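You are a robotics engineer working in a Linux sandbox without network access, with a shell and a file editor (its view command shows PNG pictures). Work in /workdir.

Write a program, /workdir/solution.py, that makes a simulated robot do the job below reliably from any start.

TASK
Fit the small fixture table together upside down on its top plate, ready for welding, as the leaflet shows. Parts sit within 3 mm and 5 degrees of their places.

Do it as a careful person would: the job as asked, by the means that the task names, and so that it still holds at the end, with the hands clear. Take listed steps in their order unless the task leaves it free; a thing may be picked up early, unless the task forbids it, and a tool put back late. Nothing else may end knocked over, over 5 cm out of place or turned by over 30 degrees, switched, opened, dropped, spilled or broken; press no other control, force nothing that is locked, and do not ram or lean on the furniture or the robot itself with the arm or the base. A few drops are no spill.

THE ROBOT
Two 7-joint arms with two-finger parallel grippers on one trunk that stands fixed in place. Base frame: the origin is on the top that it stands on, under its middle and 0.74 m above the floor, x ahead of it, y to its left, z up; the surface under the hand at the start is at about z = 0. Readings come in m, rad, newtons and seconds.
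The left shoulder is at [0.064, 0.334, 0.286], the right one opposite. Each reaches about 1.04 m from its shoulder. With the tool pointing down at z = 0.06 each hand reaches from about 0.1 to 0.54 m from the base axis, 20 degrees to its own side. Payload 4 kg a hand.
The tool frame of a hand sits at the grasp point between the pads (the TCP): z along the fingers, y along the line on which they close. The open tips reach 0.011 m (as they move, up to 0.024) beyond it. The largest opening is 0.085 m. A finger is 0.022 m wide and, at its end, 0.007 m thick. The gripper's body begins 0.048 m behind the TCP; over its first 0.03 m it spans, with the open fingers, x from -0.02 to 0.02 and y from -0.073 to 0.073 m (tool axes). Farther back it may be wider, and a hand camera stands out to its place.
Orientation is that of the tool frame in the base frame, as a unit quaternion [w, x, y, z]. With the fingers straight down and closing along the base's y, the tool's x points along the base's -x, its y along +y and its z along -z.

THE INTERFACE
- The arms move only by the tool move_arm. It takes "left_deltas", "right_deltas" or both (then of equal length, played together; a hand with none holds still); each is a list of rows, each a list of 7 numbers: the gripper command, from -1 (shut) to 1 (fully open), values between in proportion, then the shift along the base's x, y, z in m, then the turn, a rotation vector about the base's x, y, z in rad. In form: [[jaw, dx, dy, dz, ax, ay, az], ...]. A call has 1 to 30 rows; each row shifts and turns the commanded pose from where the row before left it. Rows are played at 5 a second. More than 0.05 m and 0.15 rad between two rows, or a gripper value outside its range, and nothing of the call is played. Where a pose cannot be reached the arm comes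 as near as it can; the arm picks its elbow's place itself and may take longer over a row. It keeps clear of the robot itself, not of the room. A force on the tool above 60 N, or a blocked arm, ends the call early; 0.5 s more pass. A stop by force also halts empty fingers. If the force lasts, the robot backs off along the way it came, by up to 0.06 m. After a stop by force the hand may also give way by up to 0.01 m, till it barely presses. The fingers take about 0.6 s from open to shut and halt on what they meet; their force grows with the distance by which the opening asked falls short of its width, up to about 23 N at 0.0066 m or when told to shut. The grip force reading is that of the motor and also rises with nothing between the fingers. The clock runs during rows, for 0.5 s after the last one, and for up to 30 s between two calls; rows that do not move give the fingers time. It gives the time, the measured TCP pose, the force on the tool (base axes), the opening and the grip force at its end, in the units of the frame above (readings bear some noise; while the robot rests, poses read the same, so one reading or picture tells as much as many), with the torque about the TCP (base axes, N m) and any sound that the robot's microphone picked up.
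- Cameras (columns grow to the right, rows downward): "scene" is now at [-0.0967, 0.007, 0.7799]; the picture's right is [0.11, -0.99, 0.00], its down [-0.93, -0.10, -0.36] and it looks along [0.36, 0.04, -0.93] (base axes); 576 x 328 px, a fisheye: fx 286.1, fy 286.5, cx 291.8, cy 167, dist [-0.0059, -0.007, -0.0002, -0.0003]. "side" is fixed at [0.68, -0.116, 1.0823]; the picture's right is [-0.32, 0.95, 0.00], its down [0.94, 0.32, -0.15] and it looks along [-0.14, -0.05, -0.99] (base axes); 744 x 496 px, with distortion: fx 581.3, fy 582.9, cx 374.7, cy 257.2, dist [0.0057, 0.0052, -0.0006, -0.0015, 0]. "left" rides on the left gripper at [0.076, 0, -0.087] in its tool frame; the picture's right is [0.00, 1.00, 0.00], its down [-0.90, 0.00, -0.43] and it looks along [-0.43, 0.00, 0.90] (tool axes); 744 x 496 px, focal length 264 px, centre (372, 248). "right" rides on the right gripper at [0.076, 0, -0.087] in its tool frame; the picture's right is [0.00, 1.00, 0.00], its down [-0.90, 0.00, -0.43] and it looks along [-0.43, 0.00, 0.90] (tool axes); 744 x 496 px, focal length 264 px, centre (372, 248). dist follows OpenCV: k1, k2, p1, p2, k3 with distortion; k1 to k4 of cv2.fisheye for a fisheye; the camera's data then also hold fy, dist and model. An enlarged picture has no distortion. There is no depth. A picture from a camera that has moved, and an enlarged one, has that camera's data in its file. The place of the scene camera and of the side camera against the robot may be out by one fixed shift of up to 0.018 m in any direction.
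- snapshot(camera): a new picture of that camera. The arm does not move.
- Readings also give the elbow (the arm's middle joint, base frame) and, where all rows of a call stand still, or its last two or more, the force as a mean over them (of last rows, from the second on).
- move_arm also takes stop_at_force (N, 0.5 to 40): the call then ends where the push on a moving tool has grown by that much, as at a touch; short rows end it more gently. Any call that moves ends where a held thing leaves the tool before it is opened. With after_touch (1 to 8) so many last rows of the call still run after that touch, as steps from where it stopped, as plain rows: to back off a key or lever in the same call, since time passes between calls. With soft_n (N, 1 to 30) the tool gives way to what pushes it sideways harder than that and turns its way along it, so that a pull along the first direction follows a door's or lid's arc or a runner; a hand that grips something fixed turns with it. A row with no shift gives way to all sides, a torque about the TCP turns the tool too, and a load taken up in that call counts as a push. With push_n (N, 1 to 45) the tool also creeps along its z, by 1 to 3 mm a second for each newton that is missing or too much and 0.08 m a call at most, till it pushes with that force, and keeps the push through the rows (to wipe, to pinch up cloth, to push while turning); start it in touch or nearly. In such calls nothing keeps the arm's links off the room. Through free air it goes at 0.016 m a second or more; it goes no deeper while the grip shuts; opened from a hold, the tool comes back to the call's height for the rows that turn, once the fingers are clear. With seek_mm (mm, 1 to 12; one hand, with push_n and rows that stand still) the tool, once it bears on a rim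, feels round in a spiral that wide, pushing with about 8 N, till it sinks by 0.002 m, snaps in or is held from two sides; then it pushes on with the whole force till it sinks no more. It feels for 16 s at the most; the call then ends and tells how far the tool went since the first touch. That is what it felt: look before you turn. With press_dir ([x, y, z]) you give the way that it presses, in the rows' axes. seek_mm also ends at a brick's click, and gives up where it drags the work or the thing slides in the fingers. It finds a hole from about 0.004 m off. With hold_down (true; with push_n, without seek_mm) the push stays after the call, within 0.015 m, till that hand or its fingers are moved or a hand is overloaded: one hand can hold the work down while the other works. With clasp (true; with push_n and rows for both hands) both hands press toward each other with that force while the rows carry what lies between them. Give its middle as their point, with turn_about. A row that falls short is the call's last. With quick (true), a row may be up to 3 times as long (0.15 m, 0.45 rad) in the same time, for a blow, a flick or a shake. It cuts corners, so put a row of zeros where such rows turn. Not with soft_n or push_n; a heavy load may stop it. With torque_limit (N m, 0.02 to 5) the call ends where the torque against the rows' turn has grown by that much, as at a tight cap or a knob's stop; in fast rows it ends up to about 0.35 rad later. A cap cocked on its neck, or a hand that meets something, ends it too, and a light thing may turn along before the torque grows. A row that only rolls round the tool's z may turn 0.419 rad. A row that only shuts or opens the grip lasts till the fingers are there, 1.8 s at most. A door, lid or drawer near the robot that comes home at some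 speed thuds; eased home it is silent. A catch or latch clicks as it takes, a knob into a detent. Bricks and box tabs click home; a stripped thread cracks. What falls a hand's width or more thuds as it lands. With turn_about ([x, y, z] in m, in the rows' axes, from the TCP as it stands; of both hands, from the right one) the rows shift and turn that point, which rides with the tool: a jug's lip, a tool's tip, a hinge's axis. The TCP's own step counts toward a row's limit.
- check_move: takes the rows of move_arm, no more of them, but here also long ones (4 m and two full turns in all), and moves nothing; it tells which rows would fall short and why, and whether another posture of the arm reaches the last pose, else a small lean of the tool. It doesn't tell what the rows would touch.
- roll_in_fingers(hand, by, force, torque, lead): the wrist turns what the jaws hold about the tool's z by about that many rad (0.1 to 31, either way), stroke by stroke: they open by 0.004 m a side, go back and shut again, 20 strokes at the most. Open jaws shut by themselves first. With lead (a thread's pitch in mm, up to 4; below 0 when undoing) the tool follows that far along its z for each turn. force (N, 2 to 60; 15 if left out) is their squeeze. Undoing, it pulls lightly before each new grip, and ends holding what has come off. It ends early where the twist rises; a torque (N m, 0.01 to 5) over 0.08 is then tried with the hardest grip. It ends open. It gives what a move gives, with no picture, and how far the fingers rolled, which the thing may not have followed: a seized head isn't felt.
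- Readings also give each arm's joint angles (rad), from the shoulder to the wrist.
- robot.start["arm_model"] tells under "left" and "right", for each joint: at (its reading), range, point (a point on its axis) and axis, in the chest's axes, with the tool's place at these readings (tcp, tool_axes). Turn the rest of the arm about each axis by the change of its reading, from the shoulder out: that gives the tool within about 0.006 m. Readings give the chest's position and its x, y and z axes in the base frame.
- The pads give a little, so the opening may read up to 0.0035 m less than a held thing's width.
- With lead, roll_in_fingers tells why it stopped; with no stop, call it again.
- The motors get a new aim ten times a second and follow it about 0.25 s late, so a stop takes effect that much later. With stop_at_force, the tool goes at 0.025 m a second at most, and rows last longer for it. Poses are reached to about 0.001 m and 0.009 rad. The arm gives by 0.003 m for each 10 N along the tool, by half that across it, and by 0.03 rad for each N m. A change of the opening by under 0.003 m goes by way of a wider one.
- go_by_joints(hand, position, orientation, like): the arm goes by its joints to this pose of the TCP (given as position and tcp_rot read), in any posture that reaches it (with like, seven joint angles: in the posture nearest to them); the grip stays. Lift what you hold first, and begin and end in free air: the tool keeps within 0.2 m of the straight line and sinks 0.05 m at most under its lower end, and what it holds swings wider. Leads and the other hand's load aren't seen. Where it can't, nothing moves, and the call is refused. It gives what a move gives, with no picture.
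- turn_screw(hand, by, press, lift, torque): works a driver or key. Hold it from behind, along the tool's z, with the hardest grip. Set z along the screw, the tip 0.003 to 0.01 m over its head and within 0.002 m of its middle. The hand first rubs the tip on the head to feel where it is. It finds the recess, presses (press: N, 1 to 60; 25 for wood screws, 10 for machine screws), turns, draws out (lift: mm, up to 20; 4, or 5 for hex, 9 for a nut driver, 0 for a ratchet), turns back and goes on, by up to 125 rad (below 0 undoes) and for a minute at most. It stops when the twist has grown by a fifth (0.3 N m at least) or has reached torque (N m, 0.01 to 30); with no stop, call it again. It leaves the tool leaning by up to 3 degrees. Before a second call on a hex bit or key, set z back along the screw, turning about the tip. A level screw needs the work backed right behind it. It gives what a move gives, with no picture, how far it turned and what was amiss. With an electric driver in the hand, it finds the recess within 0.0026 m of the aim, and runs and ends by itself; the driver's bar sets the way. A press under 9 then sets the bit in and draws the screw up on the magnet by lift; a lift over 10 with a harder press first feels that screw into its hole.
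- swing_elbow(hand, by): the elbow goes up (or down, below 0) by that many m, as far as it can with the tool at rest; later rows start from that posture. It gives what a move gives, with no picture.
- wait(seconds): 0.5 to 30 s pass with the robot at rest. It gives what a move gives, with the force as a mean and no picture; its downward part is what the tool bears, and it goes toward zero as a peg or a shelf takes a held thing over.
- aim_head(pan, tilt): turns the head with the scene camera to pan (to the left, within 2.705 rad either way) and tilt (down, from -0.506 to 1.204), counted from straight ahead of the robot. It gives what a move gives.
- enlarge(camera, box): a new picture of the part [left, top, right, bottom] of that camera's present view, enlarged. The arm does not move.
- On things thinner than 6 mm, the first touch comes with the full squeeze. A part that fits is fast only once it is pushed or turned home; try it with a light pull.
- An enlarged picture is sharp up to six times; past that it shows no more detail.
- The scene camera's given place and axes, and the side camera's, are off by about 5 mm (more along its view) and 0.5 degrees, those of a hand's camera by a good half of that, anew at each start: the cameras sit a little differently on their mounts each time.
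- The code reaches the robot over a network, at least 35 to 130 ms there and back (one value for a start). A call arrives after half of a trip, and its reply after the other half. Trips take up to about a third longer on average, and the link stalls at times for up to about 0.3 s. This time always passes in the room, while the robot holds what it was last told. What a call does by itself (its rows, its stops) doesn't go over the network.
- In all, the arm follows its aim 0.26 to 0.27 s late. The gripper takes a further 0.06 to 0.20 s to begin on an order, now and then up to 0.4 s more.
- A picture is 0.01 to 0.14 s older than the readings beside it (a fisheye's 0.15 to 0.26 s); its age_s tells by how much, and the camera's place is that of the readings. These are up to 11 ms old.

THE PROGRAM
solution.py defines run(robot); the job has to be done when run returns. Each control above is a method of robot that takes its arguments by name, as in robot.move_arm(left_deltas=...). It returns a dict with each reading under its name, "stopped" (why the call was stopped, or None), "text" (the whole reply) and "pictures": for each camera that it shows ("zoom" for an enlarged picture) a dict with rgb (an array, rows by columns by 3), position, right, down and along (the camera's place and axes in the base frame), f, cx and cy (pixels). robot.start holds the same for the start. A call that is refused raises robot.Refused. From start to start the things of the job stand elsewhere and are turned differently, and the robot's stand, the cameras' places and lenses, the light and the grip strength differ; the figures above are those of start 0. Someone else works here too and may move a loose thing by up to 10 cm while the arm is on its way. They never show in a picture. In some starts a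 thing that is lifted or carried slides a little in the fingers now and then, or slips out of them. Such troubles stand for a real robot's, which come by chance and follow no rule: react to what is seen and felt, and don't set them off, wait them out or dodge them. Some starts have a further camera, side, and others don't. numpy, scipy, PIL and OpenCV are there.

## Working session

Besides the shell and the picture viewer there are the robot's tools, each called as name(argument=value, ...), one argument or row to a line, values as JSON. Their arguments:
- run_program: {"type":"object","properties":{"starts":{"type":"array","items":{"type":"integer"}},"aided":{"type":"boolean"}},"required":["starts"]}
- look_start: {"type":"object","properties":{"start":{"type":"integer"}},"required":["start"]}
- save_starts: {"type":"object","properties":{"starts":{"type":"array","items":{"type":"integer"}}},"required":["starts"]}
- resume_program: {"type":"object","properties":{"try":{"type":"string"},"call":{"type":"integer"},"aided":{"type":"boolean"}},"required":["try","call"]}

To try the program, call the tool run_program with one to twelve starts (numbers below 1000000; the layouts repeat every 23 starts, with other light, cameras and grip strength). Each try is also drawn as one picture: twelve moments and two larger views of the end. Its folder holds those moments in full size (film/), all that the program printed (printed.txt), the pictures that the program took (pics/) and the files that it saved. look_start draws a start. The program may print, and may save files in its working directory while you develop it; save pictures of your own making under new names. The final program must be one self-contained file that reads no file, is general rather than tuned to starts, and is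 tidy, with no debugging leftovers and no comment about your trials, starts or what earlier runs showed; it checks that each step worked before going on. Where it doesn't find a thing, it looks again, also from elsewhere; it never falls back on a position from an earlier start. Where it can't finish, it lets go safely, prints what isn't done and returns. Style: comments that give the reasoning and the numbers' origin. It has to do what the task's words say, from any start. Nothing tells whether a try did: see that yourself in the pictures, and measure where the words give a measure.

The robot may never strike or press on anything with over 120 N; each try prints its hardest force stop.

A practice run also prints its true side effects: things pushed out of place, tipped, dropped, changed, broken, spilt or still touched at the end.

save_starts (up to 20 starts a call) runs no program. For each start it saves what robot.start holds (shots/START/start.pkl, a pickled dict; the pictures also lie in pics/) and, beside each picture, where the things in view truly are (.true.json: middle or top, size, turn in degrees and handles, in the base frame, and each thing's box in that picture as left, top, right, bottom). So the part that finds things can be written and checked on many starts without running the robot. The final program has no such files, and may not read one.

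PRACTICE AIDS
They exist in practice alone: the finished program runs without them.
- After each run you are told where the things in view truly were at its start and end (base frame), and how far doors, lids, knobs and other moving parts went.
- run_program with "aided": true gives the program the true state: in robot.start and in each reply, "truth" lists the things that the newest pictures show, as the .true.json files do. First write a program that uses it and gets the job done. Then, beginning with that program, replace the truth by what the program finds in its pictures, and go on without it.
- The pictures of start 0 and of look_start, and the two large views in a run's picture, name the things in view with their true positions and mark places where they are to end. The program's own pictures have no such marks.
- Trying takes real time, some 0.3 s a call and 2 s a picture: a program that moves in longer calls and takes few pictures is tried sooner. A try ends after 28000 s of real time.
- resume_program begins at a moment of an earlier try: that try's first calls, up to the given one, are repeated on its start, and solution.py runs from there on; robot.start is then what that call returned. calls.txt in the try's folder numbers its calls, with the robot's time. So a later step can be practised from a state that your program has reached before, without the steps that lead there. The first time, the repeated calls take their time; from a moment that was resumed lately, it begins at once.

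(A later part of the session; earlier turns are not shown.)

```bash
            if (all(bed.gap(other) > 0.009 for other in self.things(rib, self.racks[shape], *but))
                    and self.plan(bed, self.top_grips(bed), [goal], rib, *but)):
                yield bed.pose

    # -- what to do next

    def plan_aside(self, part):
        """A plan to get a frame onto a free spot, or a rib back into its rack."""
        if part.shape is FRAME:
            return self.plan(part, [*self.top_grips(part), *self.side_grips(part)], self.spots(part))
        return self.plan(part, self.top_grips(part), [slot for slot in self.slots(part.shape) if self.open_to(part, slot)])

    def plan_toward(self, part, goal, *but):
        """A plan to take the part to the goal, or else to where it can be gripped by its top."""
        plan = self.open_to(part, goal, *but) and self.plan(part, self.top_grips(part), [goal], *but)
        if plan or abs(part.pose.R[2, 1]) < 0.5:
            return plan
        goals = self.spots(part, *but) if part.shape is FRAME else self.beds(part, goal, *but)
        return self.plan(part, self.side_grips(part), goals, *but)

    def next_plan(self, index):
        """The next move toward filling that place."""
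        shape, goal = PLACES[index][0], self.place(index)
        frames = [part for part in self.loose if part.shape is FRAME]
        for frame in frames if shape is not FRAME else ():
            plan = (not self.stands(frame) or self.in_the_way(frame, 0.006)) and self.plan_aside(frame)
            if plan:
                return plan

        def order(part):        # uncovered parts first, of those the fallen ones, then the nearest
            line = part.pose(np.linspace(-1, 1, 60)[:, None] * (part.shape.high[0], 0, 0) + MIDDLE[shape] * UP)
            covered = any(other.hides(part.pose.p + 10 * UP, line).any() for other in self.loose if other is not part)
            return covered, self.stands(part), np.linalg.norm(part.pose.p - self.plate.pose.p)

        parts = sorted((part for part in self.loose if part.shape is shape), key=order)
        for part in parts:
            plan = self.plan_toward(part, goal)
            if plan:
                return plan
        # A fallen part may lie too close to another for the fingers: then that one has to go first.
        movable = frames + [part for part in self.parts(shape) if part not in frames]
        for part, other in itertools.product(parts, movable):
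            plan = (other is not part and part.gap(other, 0.1) < 0.1 and self.plan_toward(part, goal, other)
                    and self.plan_aside(other))
            if plan:
                return plan
        return None
E
cat > dev/s/50_job.py <<'E'
# ---------------------------------------------------------------- the job

ENTRY = {LONG: 0.004, SHORT: 0.036, FRAME: 0.036}       # how far above its seat a part first meets others
LOOSE = {LONG: 0.008, SHORT: 0.008, FRAME: 0.035}       # opening that only keeps it from toppling

# How far a pose may be off in a fit (shifts, then turns, in the thing's own axes).
ON_BENCH = (0.02, 0.02, 1e-4, 1e-4, 1e-4, 0.1)
STANDING = {LONG: (0.01, 0.01, 3e-4, 0.05, 0.002, 0.05), SHORT: (0.01, 0.01, 3e-4, 0.05, 0.002, 0.05),
            FRAME: (0.01, 0.01, 3e-4, 0.003, 0.002, 0.05)}
SEATED = (0.002, 0.002, 0.004, 0.03, 0.03, 0.01)
ANYHOW = (0.01, 0.01, 0.01, 0.3, 0.1, 0.1)
GOOD = 0.6          # share of a thing's edges that must match


class GiveUp(Exception):
    """The job cannot go on."""


class Dropped(Exception):
    """The part is not between the fingers."""


def leaflet_in(view, known):
    """The leaflet, laid over the largest pale patch of the picture, and how well the two overlap."""
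    pale = np.uint8((view.mask['steel'] > 0.5) & (view.rgb.min(2) > 0.9 * 133))
    for thing in known:
        pale[view.cover(thing)] = 0
    pale = cv2.morphologyEx(cv2.morphologyEx(pale, cv2.MORPH_OPEN, np.ones((3, 3))), cv2.MORPH_CLOSE, np.ones((9, 9)))
    patches = cv2.findContours(pale, cv2.RETR_EXTERNAL, cv2.CHAIN_APPROX_NONE)[0]
    if not patches:
        return None, 0
    patch = np.float32(cv2.convexHull(max(patches, key=cv2.contourArea)))
    corners = [(x, y, z) for x in (-0.21, 0.21) for y, z in EASEL]
    picture = np.float32([(0, 0), (1, 0), (1, 1), (0, 1)]) * np.float32(pale.shape[::-1])

    def mismatch(x):
        hull = cv2.convexHull(np.float32(view.project(level((x[0], x[1], 0), x[2])(corners))))
        common, shown = (cv2.intersectConvexConvex(hull, other)[0] for other in (patch, picture))
        return -common / (shown + cv2.contourArea(patch) - common + 1)

    ray = view.camera.R @ np.r_[(patch.mean((0, 1)) - view.centre) / view.f, 1]
    middle = view.camera.p + ray * (0.1 - view.camera.p[2]) / ray[2]
    seeds = [np.r_[middle[:2], yaw] for yaw in np.arange(12) * np.pi / 6]
    best = min((minimize(mismatch, x, method='Nelder-Mead', options={
        'initial_simplex': np.vstack([x, x + np.diag([0.03, 0.03, 0.2])])}) for x in seeds), key=lambda r: r.fun)
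    return Thing(LEAFLET, level((*best.x[:2], 0), best.x[2])), -best.fun


def plate_in(view, around, radius, others, give=ON_BENCH):
    best, found = GOOD - 0.15, None
    for pose in view.bars(PLATE, 0.005, around, radius, 4):
        plate = Thing(PLATE, pose + -0.0025 * UP)
        match = np.mean(fit(plate, [view], others, give, 0.01))
        if match > best:
            best, found = match, plate
    return found


class Job:
    def __init__(self, robot):
        self.robot, self.arm, self.scene = robot, None, None
        self.held = self.in_hand = None         # the part in the fingers; its pose in tool axes

    # -- going and looking

    def travel(self, goal, floor=0.0):
        arm = self.arm
        for _ in range(2):
            legs = self.scene.route(goal, self.held and Thing(self.held.shape, self.in_hand), floor)
            if legs is None:
                raise GiveUp('there is no clear way for the hand')
            arm.follow(legs)
            self.check_hold()
            if not arm.astray():
                return
            # A joint is at its stop, or something was met: rise clear and take the usual posture.
            arm.own_up()
            arm.move([arm.within_reach(Pose(at_height(arm.aim.p, max(0.33, arm.aim.p[2])), arm.aim.R))])
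            arm.by_joints(arm.elbow_up(arm.within_reach(Pose(at_height(goal.p, 0.33), goal.R))))
            self.check_hold()
        raise GiveUp('the arm does not reach where it has to')

    def look(self, target, yaws, lean, distance, above=0.3, floor=0.0):
        """A list with one view of the target, from farther off where there is no room; empty if none can be had."""
        arm = self.arm
        arm.jaw = OPEN      # open fingers leave the picture's middle free
        for farther, yaw in itertools.product(np.arange(0, 0.2, 0.03), yaws):
            pose = arm.facing(target, yaw, lean, distance + farther, above)
            if (arm.reaches(pose) and abs(arm.twist(pose)) < 2.6 and pose.p[2] > floor
                    and self.scene.room(Thing(hand_shape(0.085), pose)) > 0.02):
                self.travel(pose, floor)
                return [arm.view()]
        return []

    def crosswise(self, pose):
        """The hand's two yaws that lay a thing's length across the picture, the less twisted one first."""
        azimuth = self.arm.azimuth(pose.p)
        twist = wrap(2 * (bearing(pose.R[:, 0]) + np.pi / 2 - azimuth)) / 2
        return azimuth + twist, azimuth + twist - np.copysign(np.pi, twist)

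    def both_sides(self, pose, floor=0.0):
        """Two views of a long thing, from 20 degrees to either side of it."""
        return [view for lean in (-0.2, 0.5) for view in self.look(pose.p, self.crosswise(pose), lean, 0.27, floor=floor)]

    def head_view(self, pan, tilt):
        """The middle of the fisheye's picture, enlarged to be rid of its distortion."""
        self.robot.aim_head(pan=pan, tilt=tilt)
        return View(self.robot.enlarge(camera='scene', box=[132, 7, 452, 327])['pictures']['zoom'])

    # -- finding things

    def survey(self):
        """Finds the plate with the head, measures it and the hand's camera on it, then finds all else."""
        arms = [Arm(self.robot, side) for side in ('left', 'right')]
        for arm in arms:
            arm.move([arm.within_reach(arm.pose + 0.08 * UP)])      # a move by joints may sink 0.05 m
            arm.park()
        for pan, tilt in ((0, 1.1), (0.5, 1.0), (-0.5, 1.0), (0, 0.8)):
            head = self.head_view(pan, tilt)
            plate = plate_in(head, 0.45 * heading(pan), 0.45, [], (0.02, 0.02, 0.02, 0.02, 0.02, 0.1))
            if plate:
                break
        else:
            raise GiveUp('the plate was not found')
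        rough = plate.pose
        arm = self.arm = min(arms, key=lambda arm: np.linalg.norm(arm.shoulder - rough.p))
        scene = self.scene = Scene(arm, plate)
        arm.by_joints(arm.elbow_up(Pose(at_height(rough.p, 0.33), down(arm.azimuth(rough.p), 0.3))))
        wide = self.calibrate() or self.calibrate()
        if not wide:
            raise GiveUp('the plate could not be measured')
        # The head's own error is taken out by making it agree about the plate.
        head.camera = plate.pose @ (rough @ ENDWISE[int(rough.R[:, 0] @ plate.pose.R[:, 0] < 0)]).inverse() @ head.camera
        scene.ground = wide + [head]
        leaflet, overlap = leaflet_in(head, scene.things())
        if overlap > 0.6:
            scene.fixed.append(leaflet)
        for shape in (FRAME, LONG, SHORT):
            self.find_standing(shape)

    def calibrate(self):
        """Views of the plate from several sides and heights tell its pose and the camera's mount apart.

        Opposite yaws show the mount's shift, two heights its tilt, and two views from over the
        plate's ends its roll. Gives the high views, which also show the bench all round.
        """
        arm, plate, views = self.arm, self.scene.plate, []
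        near, far = self.crosswise(plate.pose)
        for shift, share, lean, distance, above in ((0, 0, 0.35, 0.42, 0), (-0.18, 0, 0.15, 0.4, 0.3), (0.18, 0, 0.15, 0.4, 0.3),
                                                    (0, 1, 0.35, 0.42, 0), (0, 0.8, 0.2, 0.24, 0), (0, 0.4, 0.1, 0.2, 0), (0, 0, 0.2, 0.24, 0)):
            first = not views
            views += self.look(plate.pose((shift, 0, 0)), [near + share * (far - near)], lean, distance, above, 0.29 * (distance > 0.3))
            if first and views:
                found = plate_in(views[0], plate.pose.p, 0.15, []) or plate
                plate.pose = level(at_height(found.pose.p, 0.0025), bearing(found.pose.R[:, 0]))
        if len(views) < 5:
            return None
        fit(plate, views, [], ON_BENCH, 0.01, calibrate=True)
        if min(fit(plate, views, [], ON_BENCH, 0.003, calibrate=True)) < 0.7:
            return None
        error = views[0].given.inverse() @ views[0].camera
        arm.correction = np.r_[error.p, rotvec(error.R)]
        return [view for view in views if view.camera.p[2] > 0.3]

    def measure(self, part, views, give, reach=0.006):
        """Fits a part that is roughly known; gives the share of its edges that match, where its ends
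        and notches, which are few and less sure, count for a third."""
        if not views:
            return 0
        others = self.scene.things(part)
        fit(part, views, others, give, reach)
        slide(part, views, others, 0.025)
        lengthwise, cross = fit(part, views, others, give, 0.003)
        return min((2 * lengthwise + cross) / 3, cross + 0.25)

    def add_standing(self, shape, view, around, radius):
        """Adds the parts of that shape that stand upright in the view and are not known yet."""
        scene = self.scene
        for pose in view.bars(shape, 0.1 if shape is FRAME else 0.026, around, radius, 12) if scene.missing(shape) else ():
            part = Thing(shape, Pose(at_height(pose.p, STANDS[shape]), pose.R))
            if (scene.missing(shape) and all(part.gap(other) > 0.004 for other in scene.things())
                    and self.measure(part, [view], STANDING[shape]) > GOOD + 0.1
                    and all(part.gap(other) > 0.002 for other in scene.things())):
                scene.loose.append(part)

    def stops(self, around):
        """Points to look down at, one after the other: the given one, then a ring round it."""
        return [at_height(around, 0) + radius * heading(k * np.pi / 3) for radius, k in [(0, 0)] + [(0.25, k) for k in range(6)]]

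    def find_standing(self, shape):
        """Finds all parts of that shape as they are laid out, and the ribs' rack by them."""
        scene = self.scene
        for view in scene.ground:
            self.add_standing(shape, view, scene.plate.pose.p, 0.48)
        for target in [part.pose.p for part in scene.parts(shape)[:1]] + self.stops(scene.plate.pose.p):
            if scene.missing(shape):
                for view in self.look(target, [self.arm.azimuth(target)], 0.3, 0.42, floor=0.29):
                    self.add_standing(shape, view, target, 0.3)
        if scene.missing(shape):
            raise GiveUp(f'a {shape.name} was not found')
        for part in scene.parts(shape):
            before = part.pose
            if self.measure(part, scene.ground[:-1], STANDING[shape], 0.004) < GOOD:
                part.pose = before
        if shape is not FRAME:
            poses = [part.pose for part in scene.parts(shape)]
            along = sum(pose.R[:, 0] * np.sign(pose.R[:, 0] @ poses[0].R[:, 0]) for pose in poses)
            middle = np.mean([pose((0, 0, -0.009)) for pose in poses], axis=0)      # where the combs hold them
            scene.racks[shape] = Thing(RACK[shape], level(at_height(middle, 0), bearing(along)))

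    def track_plate(self, views):
        """Measures the plate anew; it is loose, and what is fitted moves with it."""
        scene, plate = self.scene, self.scene.plate
        before, others = plate.pose, scene.things(plate)
        if self.held:
            others.append(Thing(self.held.shape, self.arm.pose @ self.in_hand))
        for again in (False, True) if views else ():
            found = plate_in(views[0], before.p, 0.15, others) if again else plate
            if found:
                plate.pose = found.pose @ ENDWISE[int(found.pose.R[:, 0] @ before.R[:, 0] < 0)]
                if np.mean(fit(plate, views, others, ON_BENCH)) > GOOD:
                    for index, part in scene.fitted.items():
                        part.pose = scene.place(index)
                    return True
        plate.pose = before
        return False

    def at_place(self, part, index):
        """Whether the part is at that place: the job allows 3 mm and 5 degrees, and less is asked here."""
        offs = [self.scene.place(index).inverse() @ part.pose @ end for end in ENDWISE]
        return part.shape is PLACES[index][0] and any(
            np.linalg.norm(off.p) < 0.0025 and np.linalg.norm(rotvec(off.R)) < np.radians(4.5) for off in offs)

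    def note(self, part):
        """Enters a part that has been measured: as fitted if it is at an open place, else as loose."""
        scene = self.scene
        scene.forget(part)
        for index in range(len(PLACES)):
            if index not in scene.fitted and self.at_place(part, index):
                scene.fitted[index], part.pose = part, scene.place(index)
                return
        scene.loose.append(part)

    def confirm(self, part, view):
        """Whether the view agrees with where the part is believed to be; None if it shows too little of it."""
        scene = self.scene
        if len(view.outline(part, scene.things(part))[0]) < 40:
            return None
        index = next((index for index, other in scene.fitted.items() if other is part), None)
        trial = Thing(part.shape, part.pose)
        if fit(trial, [view], scene.things(part), SEATED if index is not None else ANYHOW, 0.003)[0] < 0.5:
            return False
        return self.at_place(trial, index) if index is not None else np.linalg.norm(trial.pose.p - part.pose.p) < 0.015

    def check_parts(self, views):
        """Looks more closely at each part that the views cast doubt on, and forgets one that has gone."""
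        for part in self.scene.parts():
            verdicts = [self.confirm(part, view) for view in views]
            if False in verdicts and True not in verdicts:
                if self.measure(part, self.both_sides(part.pose, 0.15), ANYHOW) > GOOD:
                    self.note(part)
                else:
                    self.scene.forget(part)

    def add_fallen(self, shape, view, around):
        """Adds a part of that shape in whatever way it lies: roughly from the view, then from both its sides."""
        scene, poses = self.scene, []
        layer = view.unexplained(shape, scene.things())
        for height in (0.025, 0.09) if shape is FRAME else (0.025,):
            poses += view.bars(shape, height, around, 0.3, 3, layer)
        for pose in poses:
            views = [view] + self.both_sides(pose, 0.15)
            line = centre_line(views, [view.unexplained(shape, scene.things()) for view in views], pose, shape)
            trials = [Thing(shape, line @ rolled(roll) @ Pose(-MIDDLE[shape] * UP)) for roll in np.arange(-6, 7) * np.pi / 9]
            matches = [self.measure(trial, views, ANYHOW, 0.008) for trial in trials]
            part = trials[np.argmax(matches)]
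            if max(matches) > GOOD and not any(in_line(part.pose, other.pose, 0.003) for other in scene.parts(shape)):
                self.note(part)
                return True
        return False

    def find_lost(self, around):
        """Searches for the parts that are missing, outward from a point. What fell may have moved others."""
        scene = self.scene
        for target in self.stops(around):
            views = self.look(target, self.crosswise(level(target, bearing(scene.plate.pose.R[:, 0]))), 0.2, 0.38, floor=0.2)
            self.track_plate(views)
            for check in (True, False):
                for view, shape in itertools.product(views, (FRAME, SHORT, LONG)):
                    while scene.missing(shape) and self.add_fallen(shape, view, target):
                        pass
                if check:
                    self.check_parts(views)
            if len(scene.parts()) == len(PLACES):
                return
        raise GiveUp('a part is lost')

    def inspect(self, plan):
        """Measures the part from close by; tells whether it is still about where the plan has it."""
        part, before = plan.part, plan.part.pose
        if self.scene.stands(part):     # seen edge on, between the fingers
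            yaw = bearing(plan.grip.pose.R[:, 0])
            views = self.look(part.pose((0, 0, part.shape.high[2])), (yaw, yaw + np.pi), 0.2, 0.27, 0)
            if self.measure(part, views, STANDING[part.shape]) > GOOD:
                return np.linalg.norm(part.pose.p - before.p) < 0.01
            part.pose = before
        if self.measure(part, self.both_sides(before), ANYHOW) > GOOD:
            return np.linalg.norm(part.pose.p - before.p) < 0.01
        self.scene.forget(part)
        self.find_lost(before.p)
        return False

    # -- handling

    def check_hold(self):
        if self.held and self.arm.opening < self.held.shape.high[1]:        # half the part's thickness
            raise Dropped

    def pick(self, part, grip):
        """Grips the part and eases it off its support; tells whether the fingers got there."""
        arm, start, take = self.arm, grip.start, grip.pose @ grip.tool
        back = arm.within_reach(start @ Pose(-RUN_UP * UP))
        arm.jaw = jaw_for(grip.width)
        self.travel(back)
        if grip.upright or part.shape is FRAME:
            blocked = arm.feel(start, 8)
        else:
            # The tips go down to what the rib lies on, then back by as much as they reach out in shutting.
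            touched = arm.feel(start @ Pose(0.006 * UP), 4)
            blocked = (start.inverse() @ arm.pose).p[2] < -0.002
            start = take = start @ Pose(((start.inverse() @ arm.pose).p[2] - 0.0013 * touched) * UP)
            arm.move([take])
        if blocked:
            arm.move([back], step=0.015)
            return False
        if np.linalg.norm(take.p - start.p) > 0.001:    # the hand rises with the edge that it lifts
            for share in np.linspace(0.25, 1, 4):
                arm.jaw = jaw_for(grip.width + share * (LOOSE[part.shape] - grip.width))
                arm.move([start + share * (take.p - start.p + 0.004 * UP)])
        arm.grip(SHUT)
        # The pads centre and square the part; only the errors in their plane stay in the grip.
        slip = (grip.pose @ grip.tool).inverse() @ arm.pose
        self.in_hand = (grip.tool @ Pose(slip.p * (1, 0, 1), turn(rotvec(slip.R) * (0, 1, 0)))).inverse()
        self.scene.forget(part)
        self.held = part
        self.check_hold()
        way = grip.pose.R[:, 2] if grip.pose.R[2, 2] > 0.97 else UP     # out of a slot in the part's own plane
        arm.move([arm.within_reach(arm.aim + 0.022 * way)], step=0.008)
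        self.check_hold()
        return True

    def let_go(self, width):
        """Opens, and draws the fingers off along their length."""
        arm, self.held = self.arm, None
        arm.grip(jaw_for(width))
        arm.move([arm.within_reach(arm.aim @ Pose(-RUN_UP * UP))], step=0.02)

    def set_down(self, spot, width):
        """Lowers the held part onto the bench or a rack till it bears there."""
        part, tool = self.held, spot @ self.in_hand.inverse()
        self.travel(tool + SLACK * UP)
        self.arm.feel(tool + -0.004 * UP)
        self.check_hold()
        self.let_go(width)
        part.pose = spot
        self.scene.loose.append(part)

    def seat(self, place, sure):
        """Lowers the held part into its place on the plate; tells whether it went home.

        sure: whether the part's height in the fingers is known.
        """
        arm, plate, shape = self.arm, self.scene.plate, self.held.shape
        for attempt in range(5):
            for rise in (0, 0.06):
                self.travel(plate.pose @ place @ self.in_hand.inverse() + (max(ENTRY.values()) + SLACK + 0.01 + rise) * UP)
                if self.track_plate([arm.view()]):
                    break
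            tool = plate.pose @ place @ self.in_hand.inverse()
            gate = tool + (ENTRY[shape] + 0.003) * UP
            if sure:
                arm.move([gate + SLACK * UP])
                self.check_hold()
                if not arm.feel(gate) and self.work_home(tool, 2 + attempt):
                    return True
                self.check_hold()
            self.grip_anew(place)
            sure = True
        return False

    def work_home(self, tool, rounds):
        """Down to the first touch, then to and fro under a light push till the part sinks.

        Slots and notches leave half a millimetre to either side, less than the hand can be sure of.
        After each round the middle moves to where the hand really was, which yields to whatever guides
        the part. The push and the sideways force stay under the 10 N that would drag the plate.
        """
        arm, middle = self.arm, tool.p

        def home():
            self.check_hold()
            return arm.pose.p[2] < tool.p[2] + 0.0012       # a tab on the plate is 4 mm higher

        def sink():
            arm.move([Pose(at_height(arm.aim.p, z), tool.R) for z in (arm.aim.p[2] - 0.001, tool.p[2] - 0.003)], step=0.005, stop_at_force=5)
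            return home()

        arm.own_up()
        arm.move([Pose(at_height(middle, arm.aim.p[2]), tool.R)])
        if sink():
            return True
        for count in range(rounds):
            reached = []
            for side in (1, -1):
                along, across = ((0, 0.0015), (0.0008, 0.0025), (-0.0008, 0.0025), (0.0018, 0.0012), (-0.0018, 0.0012), (0, 0.003))[count]
                before = arm.pose.p[2]
                goal = middle + side * turn(yaw_of(tool.R) * UP) @ (along, across, 0)
                arm.move([Pose(at_height(goal, arm.aim.p[2]), tool.R)], step=0.001, push_n=6, press_dir=[0, 0, -1])
                if home() or (arm.pose.p[2] < before - 0.0015 and sink()):
                    return True
                reached.append(arm.pose.p)
            middle = np.mean(reached, axis=0)
        return False

    def grip_anew(self, place):
        """After a slide in the fingers the hand's height says nothing about the part's. So the part is
        stood beside its place, where it rests level at a known height, and gripped afresh there."""
        arm, shape = self.arm, self.held.shape
        inward = -np.sign((place.R.T @ place.p)[1])
        rest = self.scene.plate.pose @ place @ Pose((0 if shape is LONG else 0.01, 0.01 * inward, ENTRY[shape]))
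        tool = self.in_hand.inverse()
        tool = rest @ Pose((*tool.p[:2], GRIP[shape][2]), tool.R)
        clear = max(tool.p[2], min(arm.pose.p[2] + ENTRY[shape], tool.p[2] + SLACK)) + 0.012
        arm.move([Pose(at_height(p, clear), tool.R) for p in (arm.aim.p, tool.p)], step=0.012)
        self.check_hold()
        arm.feel(tool + -0.004 * UP)
        self.check_hold()
        arm.grip(jaw_for(LOOSE[shape]))
        arm.move([tool], step=0.005)
        arm.grip(SHUT)
        self.check_hold()
        self.in_hand = Pose(at_height(tool.p, arm.pose.p[2]), tool.R).inverse() @ rest

    def advance(self, index):
        """Makes one move toward filling that place, and checks what came of it."""
        scene = self.scene
        plan = scene.next_plan(index)
        if plan is None:
            raise GiveUp(f'no {PLACES[index][0].name} can be gripped')
        part, place = plan.part, scene.plate.pose.inverse() @ plan.goal
        to_plate = self.at_place(Thing(part.shape, plan.goal), index)
        if not self.inspect(plan):
            return
        plan = scene.plan(part, (scene.top_grips if plan.grip.upright else scene.side_grips)(part), [plan.goal])
        sure = part.shape is FRAME or scene.stands(part)
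        if plan is None or not self.pick(part, plan.grip):
            return
        if not to_plate:
            self.set_down(plan.goal, plan.grip.width)
            return
        if not self.seat(scene.plate.pose.inverse() @ plan.goal, sure):
            raise GiveUp(f'a {part.shape.name} does not go into its place')
        self.let_go(WIDE[part.shape] - 0.005)
        scene.fitted[index], part.pose = part, scene.place(index)
        # From over the plate's middle all its parts are seen aslant, which shows their heights.
        views = self.look(scene.plate.pose.p, self.crosswise(scene.plate.pose), 0.15, 0.3)
        self.track_plate(views)
        self.check_parts(views)

    def assemble(self):
        scene = self.scene
        for _ in range(45):     # ten parts, and room for mishaps
            if len(scene.parts()) < len(PLACES):
                self.find_lost(self.arm.pose.p)
            if len(scene.fitted) == len(PLACES):
                return
            try:
                self.advance(min(set(range(len(PLACES))) - set(scene.fitted)))
            except Dropped:
                self.held = None
                self.arm.own_up()
                self.arm.move([self.arm.within_reach(self.arm.aim + 0.06 * UP)], step=0.02)
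        raise GiveUp('too many tries have failed')

    def withdraw(self):
        """Sets down what is still held, as far as it bears on something, and takes the hand clear."""
        arm = self.arm
        if self.held:
            arm.feel(Pose(at_height(arm.aim.p, 0.02), arm.aim.R))
            self.let_go(arm.opening + 0.012)
        arm.move([arm.within_reach(Pose(at_height(arm.aim.p, max(0.3, arm.aim.p[2])), arm.aim.R))])


def run(robot):
    job = Job(robot)
    try:
        job.survey()
        job.assemble()
        print('All ten parts are seen at their places.')
    except (GiveUp, robot.Refused) as reason:
        left = [shape.name for index, (shape, _) in enumerate(PLACES) if not job.scene or index not in job.scene.fitted]
        print(f'Not done: {reason}. Not fitted: {", ".join(left)}.')
    if job.arm:
        job.withdraw()
E
sed -i 's/        self.wood = (np.abs(r - b - 0.56) < 0.16) & (np.abs(r - g - 0.2) < 0.09) & (g > np.log(50))/        self.wood = np.uint8((np.abs(r - b - 0.56) < 0.16) \& (np.abs(r - g - 0.2) < 0.09) \& (g > np.log(50)))/' dev/s/20_vision.py; grep -n 'self.wood' dev/s/20_vision.py
```

```text
26:        self.wood = np.uint8((np.abs(r - b - 0.56) < 0.16) & (np.abs(r - g - 0.2) < 0.09) & (g > np.log(50)))
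```

```bash
cd /workdir && ls -la . dev dev/s && wc -l dev/s/*.py && cat dev/build.sh
```

```text
.:
total 88
drwxr-xr-x  7 agent agent  4096 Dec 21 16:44 .
drwxr-xr-x 22 root  root   4096 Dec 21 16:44 ..
drwxr-xr-x  5 agent agent  4096 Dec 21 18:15 dev
drwxr-xr-x  2 agent agent  4096 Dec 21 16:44 pics
drwxr-xr-x 32 agent agent  4096 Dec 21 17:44 runs
drwxr-xr-x 27 agent agent  4096 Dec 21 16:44 shots
-rw-r--r--  1 agent agent 57956 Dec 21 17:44 solution.py
drwxr-xr-x  3 agent agent  4096 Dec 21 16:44 start0

dev:
total 60
drwxr-xr-x 5 agent agent  4096 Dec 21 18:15 .
drwxr-xr-x 7 agent agent  4096 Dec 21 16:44 ..
drwxr-xr-x 2 agent agent  4096 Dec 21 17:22 a2
-rw-r--r-- 1 agent agent 10233 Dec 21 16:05 aided1.py
-rw-r--r-- 1 agent agent  2307 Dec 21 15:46 base.py
-rwxr-xr-x 1 agent agent   379 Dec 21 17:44 build.sh
-rw-r--r-- 1 agent agent  3061 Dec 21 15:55 kin0.py
-rw-r--r-- 1 agent agent   443 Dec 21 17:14 lg.py
-rw-r--r-- 1 agent agent   598 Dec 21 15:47 mont.py
-rw-r--r-- 1 agent agent  2528 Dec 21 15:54 pf0.py
drwxr-xr-x 2 agent agent  4096 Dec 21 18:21 s
drwxr-xr-x 2 agent agent  4096 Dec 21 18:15 s_old
-rw-r--r-- 1 agent agent  1613 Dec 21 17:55 tv.py

dev/s:
total 100
drwxr-xr-x 2 agent agent  4096 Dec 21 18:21 .
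drwxr-xr-x 5 agent agent  4096 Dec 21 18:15 ..
-rw-r--r-- 1 agent agent  9972 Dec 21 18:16 10_geom.py
-rw-r--r-- 1 agent agent 13693 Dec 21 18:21 20_vision.py
-rw-r--r-- 1 agent agent  9155 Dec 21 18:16 30_arm.py
-rw-r--r-- 1 agent agent 14514 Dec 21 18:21 40_plan.py
-rw-r--r-- 1 agent agent 25607 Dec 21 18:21 50_job.py
-rw-r--r-- 1 agent agent  5712 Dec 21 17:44 90_dev.py
  232 dev/s/10_geom.py
  220 dev/s/20_vision.py
  182 dev/s/30_arm.py
  238 dev/s/40_plan.py
  504 dev/s/50_job.py
   74 dev/s/90_dev.py
 1450 total
#!/bin/bash
# build.sh [dev [extra file]]
cd /workdir/dev/s
python - "$@" <<'P'
import sys,glob
parts=[open(f).read().strip('\n') for f in sorted(glob.glob('[0-8]*.py'))]
s='\n\n\n'.join(parts)+'\n'
if len(sys.argv)>2: s+='\n\n'+open(sys.argv[2]).read()
if len(sys.argv)>1: s+=open('90_dev.py').read()
compile(s,'solution.py','exec'); open('/workdir/solution.py','w').write(s)
P
```

```bash
cd /workdir && cat dev/s/0*.py dev/s/10_geom.py
```

```text
import functools
import itertools
from collections import namedtuple

import cv2
import numpy as np
from scipy.ndimage import gaussian_filter1d, map_coordinates
from scipy.optimize import minimize
from scipy.spatial.transform import Rotation

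# ---------------------------------------------------------------- poses

UP = np.array([0.0, 0.0, 1.0])


def unit(v):
    v = np.asarray(v, float)
    return v / (np.linalg.norm(v, axis=-1, keepdims=True) + 1e-12)


def turn(v):
    return cv2.Rodrigues(np.array(v, float))[0]


def rotvec(R):
    return Rotation.from_matrix(R).as_rotvec()


def wrap(angle):
    return (angle + np.pi) % (2 * np.pi) - np.pi


def heading(angle):
    return np.array([np.cos(angle), np.sin(angle), 0.0])


def bearing(v):
    return np.arctan2(v[1], v[0])


def at_height(p, z):
    return np.array([p[0], p[1], z])


class Pose:
    """A place p and axes R (columns); a @ b chains two poses, a(points) maps points."""

    def __init__(self, p=(0, 0, 0), R=np.eye(3)):
        self.p, self.R = np.array(p, float), np.array(R, float)

    def __matmul__(self, other):
        return Pose(self(other.p), self.R @ other.R)

    def __call__(self, points):
        return np.asarray(points) @ self.R.T + self.p

    def __add__(self, shift):
        return Pose(self.p + shift, self.R)

    def inverse(self):
        return Pose(-self.p @ self.R, self.R.T)

    def nudged(self, x):
        """Shifted by x[:3] and turned by x[3:], both in its own axes."""
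        return self @ Pose(x[:3], turn(x[3:]))


def level(p, yaw):
    return Pose(p, turn(yaw * UP))


def rolled(angle, about_z=0.0):
    """A turn about the line along x at that height."""
    return Pose(about_z * UP, turn((angle, 0, 0))) @ Pose(-about_z * UP)


ENDWISE = (Pose(), level((0, 0, 0), np.pi))     # every part is the same when turned end for end


# ---------------------------------------------------------------- the parts

class Shape:
    """A solid made of boxes (x0, x1, y0, y1, z0, z1), with points along its edges.

    Own axes: x along the part, y through it, z up as it is to stand; origin in its middle.
    """

    def __init__(self, name, colour, boxes):
        self.name, self.colour = name, colour
        self.boxes = np.array(boxes, float).reshape(-1, 3, 2)
        self.low, self.high = self.boxes[..., 0].min(0), self.boxes[..., 1].max(0)
        self.corners = np.array([corner for box in self.boxes for corner in itertools.product(*box)])
        rows = []
        for box, axis in itertools.product(self.boxes, range(3)):
            i, j = (axis + 1) % 3, (axis + 2) % 3
            count = max(3, round(np.ptp(box[axis]) / 0.005))
            for a, b, t in itertools.product((0, 1), (0, 1), (np.arange(count) + 0.5) / count):
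                point = np.empty(3)
                point[[axis, i, j]] = box[axis, 0] + t * np.ptp(box[axis]), box[i, a], box[j, b]
                rows.append((point, (2 * a - 1) * np.eye(3)[i], (2 * b - 1) * np.eye(3)[j]))
        rows = np.array(rows)
        # Where another box carries one of the two faces on, the edge is only a seam.
        step = 1e-4 * (rows[:, 1] - rows[:, 2])
        real = (self.distance(rows[:, 0] + step) > 0) & (self.distance(rows[:, 0] - step) > 0)
        self.edges = rows[real]         # point, and the normals of the two faces that meet there
        self.skin = rows[real, 0]

    def distance(self, points):
        gap = np.maximum(self.boxes[..., 0] - points[:, None], points[:, None] - self.boxes[..., 1])
        return np.linalg.norm(np.maximum(gap, 0), axis=2).min(1)


def rib_shape(name, length, tab_at, notches_at, notched_top):
    """4 mm sheet, 36 mm high on two tabs of 22 x 4 mm; notches of 5 x 18 mm."""
    cuts = sorted([-length / 2, length / 2]
                  + [s * n + d for n in notches_at for s in (-1, 1) for d in (-0.0025, 0.0025)])
    plain, notched = ((-0.016, 0.002), (0.002, 0.02))[::1 if notched_top else -1]
    outline = ([(cuts[0], cuts[-1], *plain)] + [(a, b, *notched) for a, b in zip(cuts[::2], cuts[1::2])]
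               + [(s * tab_at - 0.011, s * tab_at + 0.011, -0.02, -0.016) for s in (-1, 1)])
    shape = Shape(name, 'steel', [(a, b, -0.002, 0.002, c, d) for a, b, c, d in outline])
    # The mouth of each notch is chamfered by 2 mm, so its corners lie that far off.
    x, _, z = shape.edges[:, 0].T
    off = x - np.sign(x) * np.where(np.abs(x) < np.mean(notches_at), *notches_at)
    depth = np.abs(z - (0.02 if notched_top else -0.016))
    mouth = np.abs(off) < 0.0046 - np.minimum(depth, 0.0022)
    corner = mouth & (depth < 1e-6) & (np.abs(shape.edges[:, 1:, 0]).sum(1) > 0)
    shape.edges[corner, 0, 0] += 0.002 * np.sign(off[corner])
    shape.edges = shape.edges[corner | ~mouth]
    return shape


LONG_AT = (0.0565, 0.092)       # inner and outer long ribs, from the plate's middle
SHORT_AT = (0.1015, 0.137)      # inner and outer short ribs
LONG = rib_shape('long rib', 0.296, 0.060, SHORT_AT, True)
SHORT = rib_shape('short rib', 0.206, 0.026, LONG_AT, False)
FRAME = Shape('leg frame', 'red', [(-0.0971, 0.0971, -0.015, 0.015, 0.0275, 0.0575)]
              + [(s * 0.07425 - 0.015, s * 0.07425 + 0.015, -0.015, 0.015, -0.0575, 0.0275) for s in (-1, 1)])


def plate_shape():
    """Only the top face's rims: slots of 23 x 5 mm for the tabs, and eight holes of 16 mm."""
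    shape = Shape('plate', 'steel', [(-0.15, 0.15, -0.105, 0.105, -0.0025, 0.0025)])
    rows = [row for row in shape.edges if row[1:, 2].sum() > 0]
    slots = ([(0.060, y, 0.0115, 0.0025) for y in LONG_AT] + [(x, 0.026, 0.0025, 0.0115) for x in SHORT_AT])
    for signs in itertools.product((-1, 1), (-1, 1), (1,)):
        for (x, y, a, b), side in itertools.product(slots, (-1, 1)):
            for t in np.linspace(-1, 1, 9 if a > b else 3)[1:-1]:
                rows.append(np.array([(x + t * a, y + side * b, 0.0025), UP, (0, -side, 0)]) * signs)
            for t in np.linspace(-1, 1, 9 if b > a else 3)[1:-1]:
                rows.append(np.array([(x + side * a, y + t * b, 0.0025), UP, (-side, 0, 0)]) * signs)
        for x, angle in itertools.product((0.025, 0.075), np.arange(20) * np.pi / 10):
            rows.append(np.array([0.008 * heading(angle) + (x, 0.025, 0.0025), UP, -heading(angle)]) * signs)
    shape.edges = np.array(rows)
    return shape


def rack_shape(comb_at):
    """Two combs, 18 mm high and with four slots 45 mm apart, joined by two low rails."""
    teeth = [(-0.0865, -0.0705), (-0.0645, -0.0255), (-0.0195, 0.0195), (0.0255, 0.0645), (0.0705, 0.0865)]
    return Shape('rack', 'brown',
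                 [(x - 0.006, x + 0.006, *tooth, 0, COMB_TOP) for x in (-comb_at, comb_at) for tooth in teeth]
                 + [(-comb_at, comb_at, y - 0.006, y + 0.006, 0, 0.008) for y in (-0.0805, 0.0805)])


def tip_length(width):
    """How far the fingertips reach beyond the TCP: 24 mm shut, 11 mm open, along an arc."""
    return 0.024 - 0.013 * (width / 0.085) ** 2


@functools.cache
def hand_shape(width):
    """The hand in tool axes at that opening: pads, their two links, body, camera and wrist."""
    half, body = width / 2, 0.066 + 0.007 * width / 0.085
    finger = [(0.011, half + 0.007, -0.012, tip_length(width)), (0.014, half + 0.016, -0.03, -0.012),
              (0.018, min(body, half + 0.04), -0.048, -0.03)]
    return Shape('hand', 'black',
                 [(-x, x, *sorted((s * half, s * y)), a, b) for x, y, a, b in finger for s in (-1, 1)]
                 + [(-0.02, 0.02, -body, body, -0.078, -0.048), (0.02, 0.11, -0.03, 0.03, -0.12, -0.07),
                    (-0.045, 0.045, -0.045, 0.045, -0.36, -0.078)])


COMB_TOP = 0.018
SLOTS = 0.045 * np.array([-1.5, -0.5, 0.5, 1.5])
PLATE = plate_shape()
RACK = {LONG: rack_shape(0.0885), SHORT: rack_shape(0.074)}
# The leaflet is an A3 sheet on an easel: its profile as (y, z), and a stack of boxes that covers it.
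EASEL = ((-0.0965, 0), (0.0385, 0.265), (0.0965, 0))
LEAFLET = Shape('leaflet', 'steel', [(-0.21, 0.21, -0.0965 + 0.135 * t, 0.0965 - 0.058 * t, 0.265 * t, 0.265 * (t + 1 / 16))
                                     for t in np.arange(16) / 16])
COLUMN = Shape('column', 'white', [(-0.047, 0.047, -0.047, 0.047, 0, 0.33)])    # under a shoulder
POST = Shape('post', 'black', [(-0.018, 0.018, -0.018, 0.018, 0, 0.7)])         # under the head


class Thing:
    """A shape at a pose in the base frame."""

    def __init__(self, shape, pose):
        self.shape, self.pose = shape, pose

    def points(self):
        return self.pose(self.shape.skin)

    def bounds(self):
        corners = self.pose(self.shape.corners)
        return corners.min(0), corners.max(0)

    def gap(self, other, enough=0.03):
        """The least distance between the two things, if it is less than enough."""
        for a, b in ((self, other), (other, self)):
            into, low, high = a.pose.inverse() @ b.pose, a.shape.low - enough, a.shape.high + enough
            corners = into(b.shape.corners)
            if (corners.min(0) > high).any() or (corners.max(0) < low).any():
                break
            points = into(b.shape.skin)
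            enough = a.shape.distance(points[((points > low) & (points < high)).all(1)]).min(initial=enough)
        return enough

    def hides(self, eye, points):
        """Which of the points it hides from the eye (rays against its boxes)."""
        into = self.pose.inverse()
        start = into(points)
        ray = into(eye) - start
        ray[np.abs(ray) < 1e-9] = 1e-9
        cross = (self.shape.boxes - start[:, None, :, None]) / ray[:, None, :, None]
        enter, leave = cross.min(3).max(2), cross.max(3).min(2)
        return ((enter < leave) & (leave > 0) & (enter < 1)).any(1)


def in_line(a, b, within):
    """Whether two long things at these poses would take up the same ground."""
    along, across = b.R[:, 0] @ (a.p - b.p), np.cross(b.R[:, 0], a.p - b.p)[2]
    return abs(along) < 0.1 and abs(across) < within and abs(a.R[:, 0] @ b.R[:, 0]) > 0.95cat: 'dev/s/0*.py': No such file or directory
```

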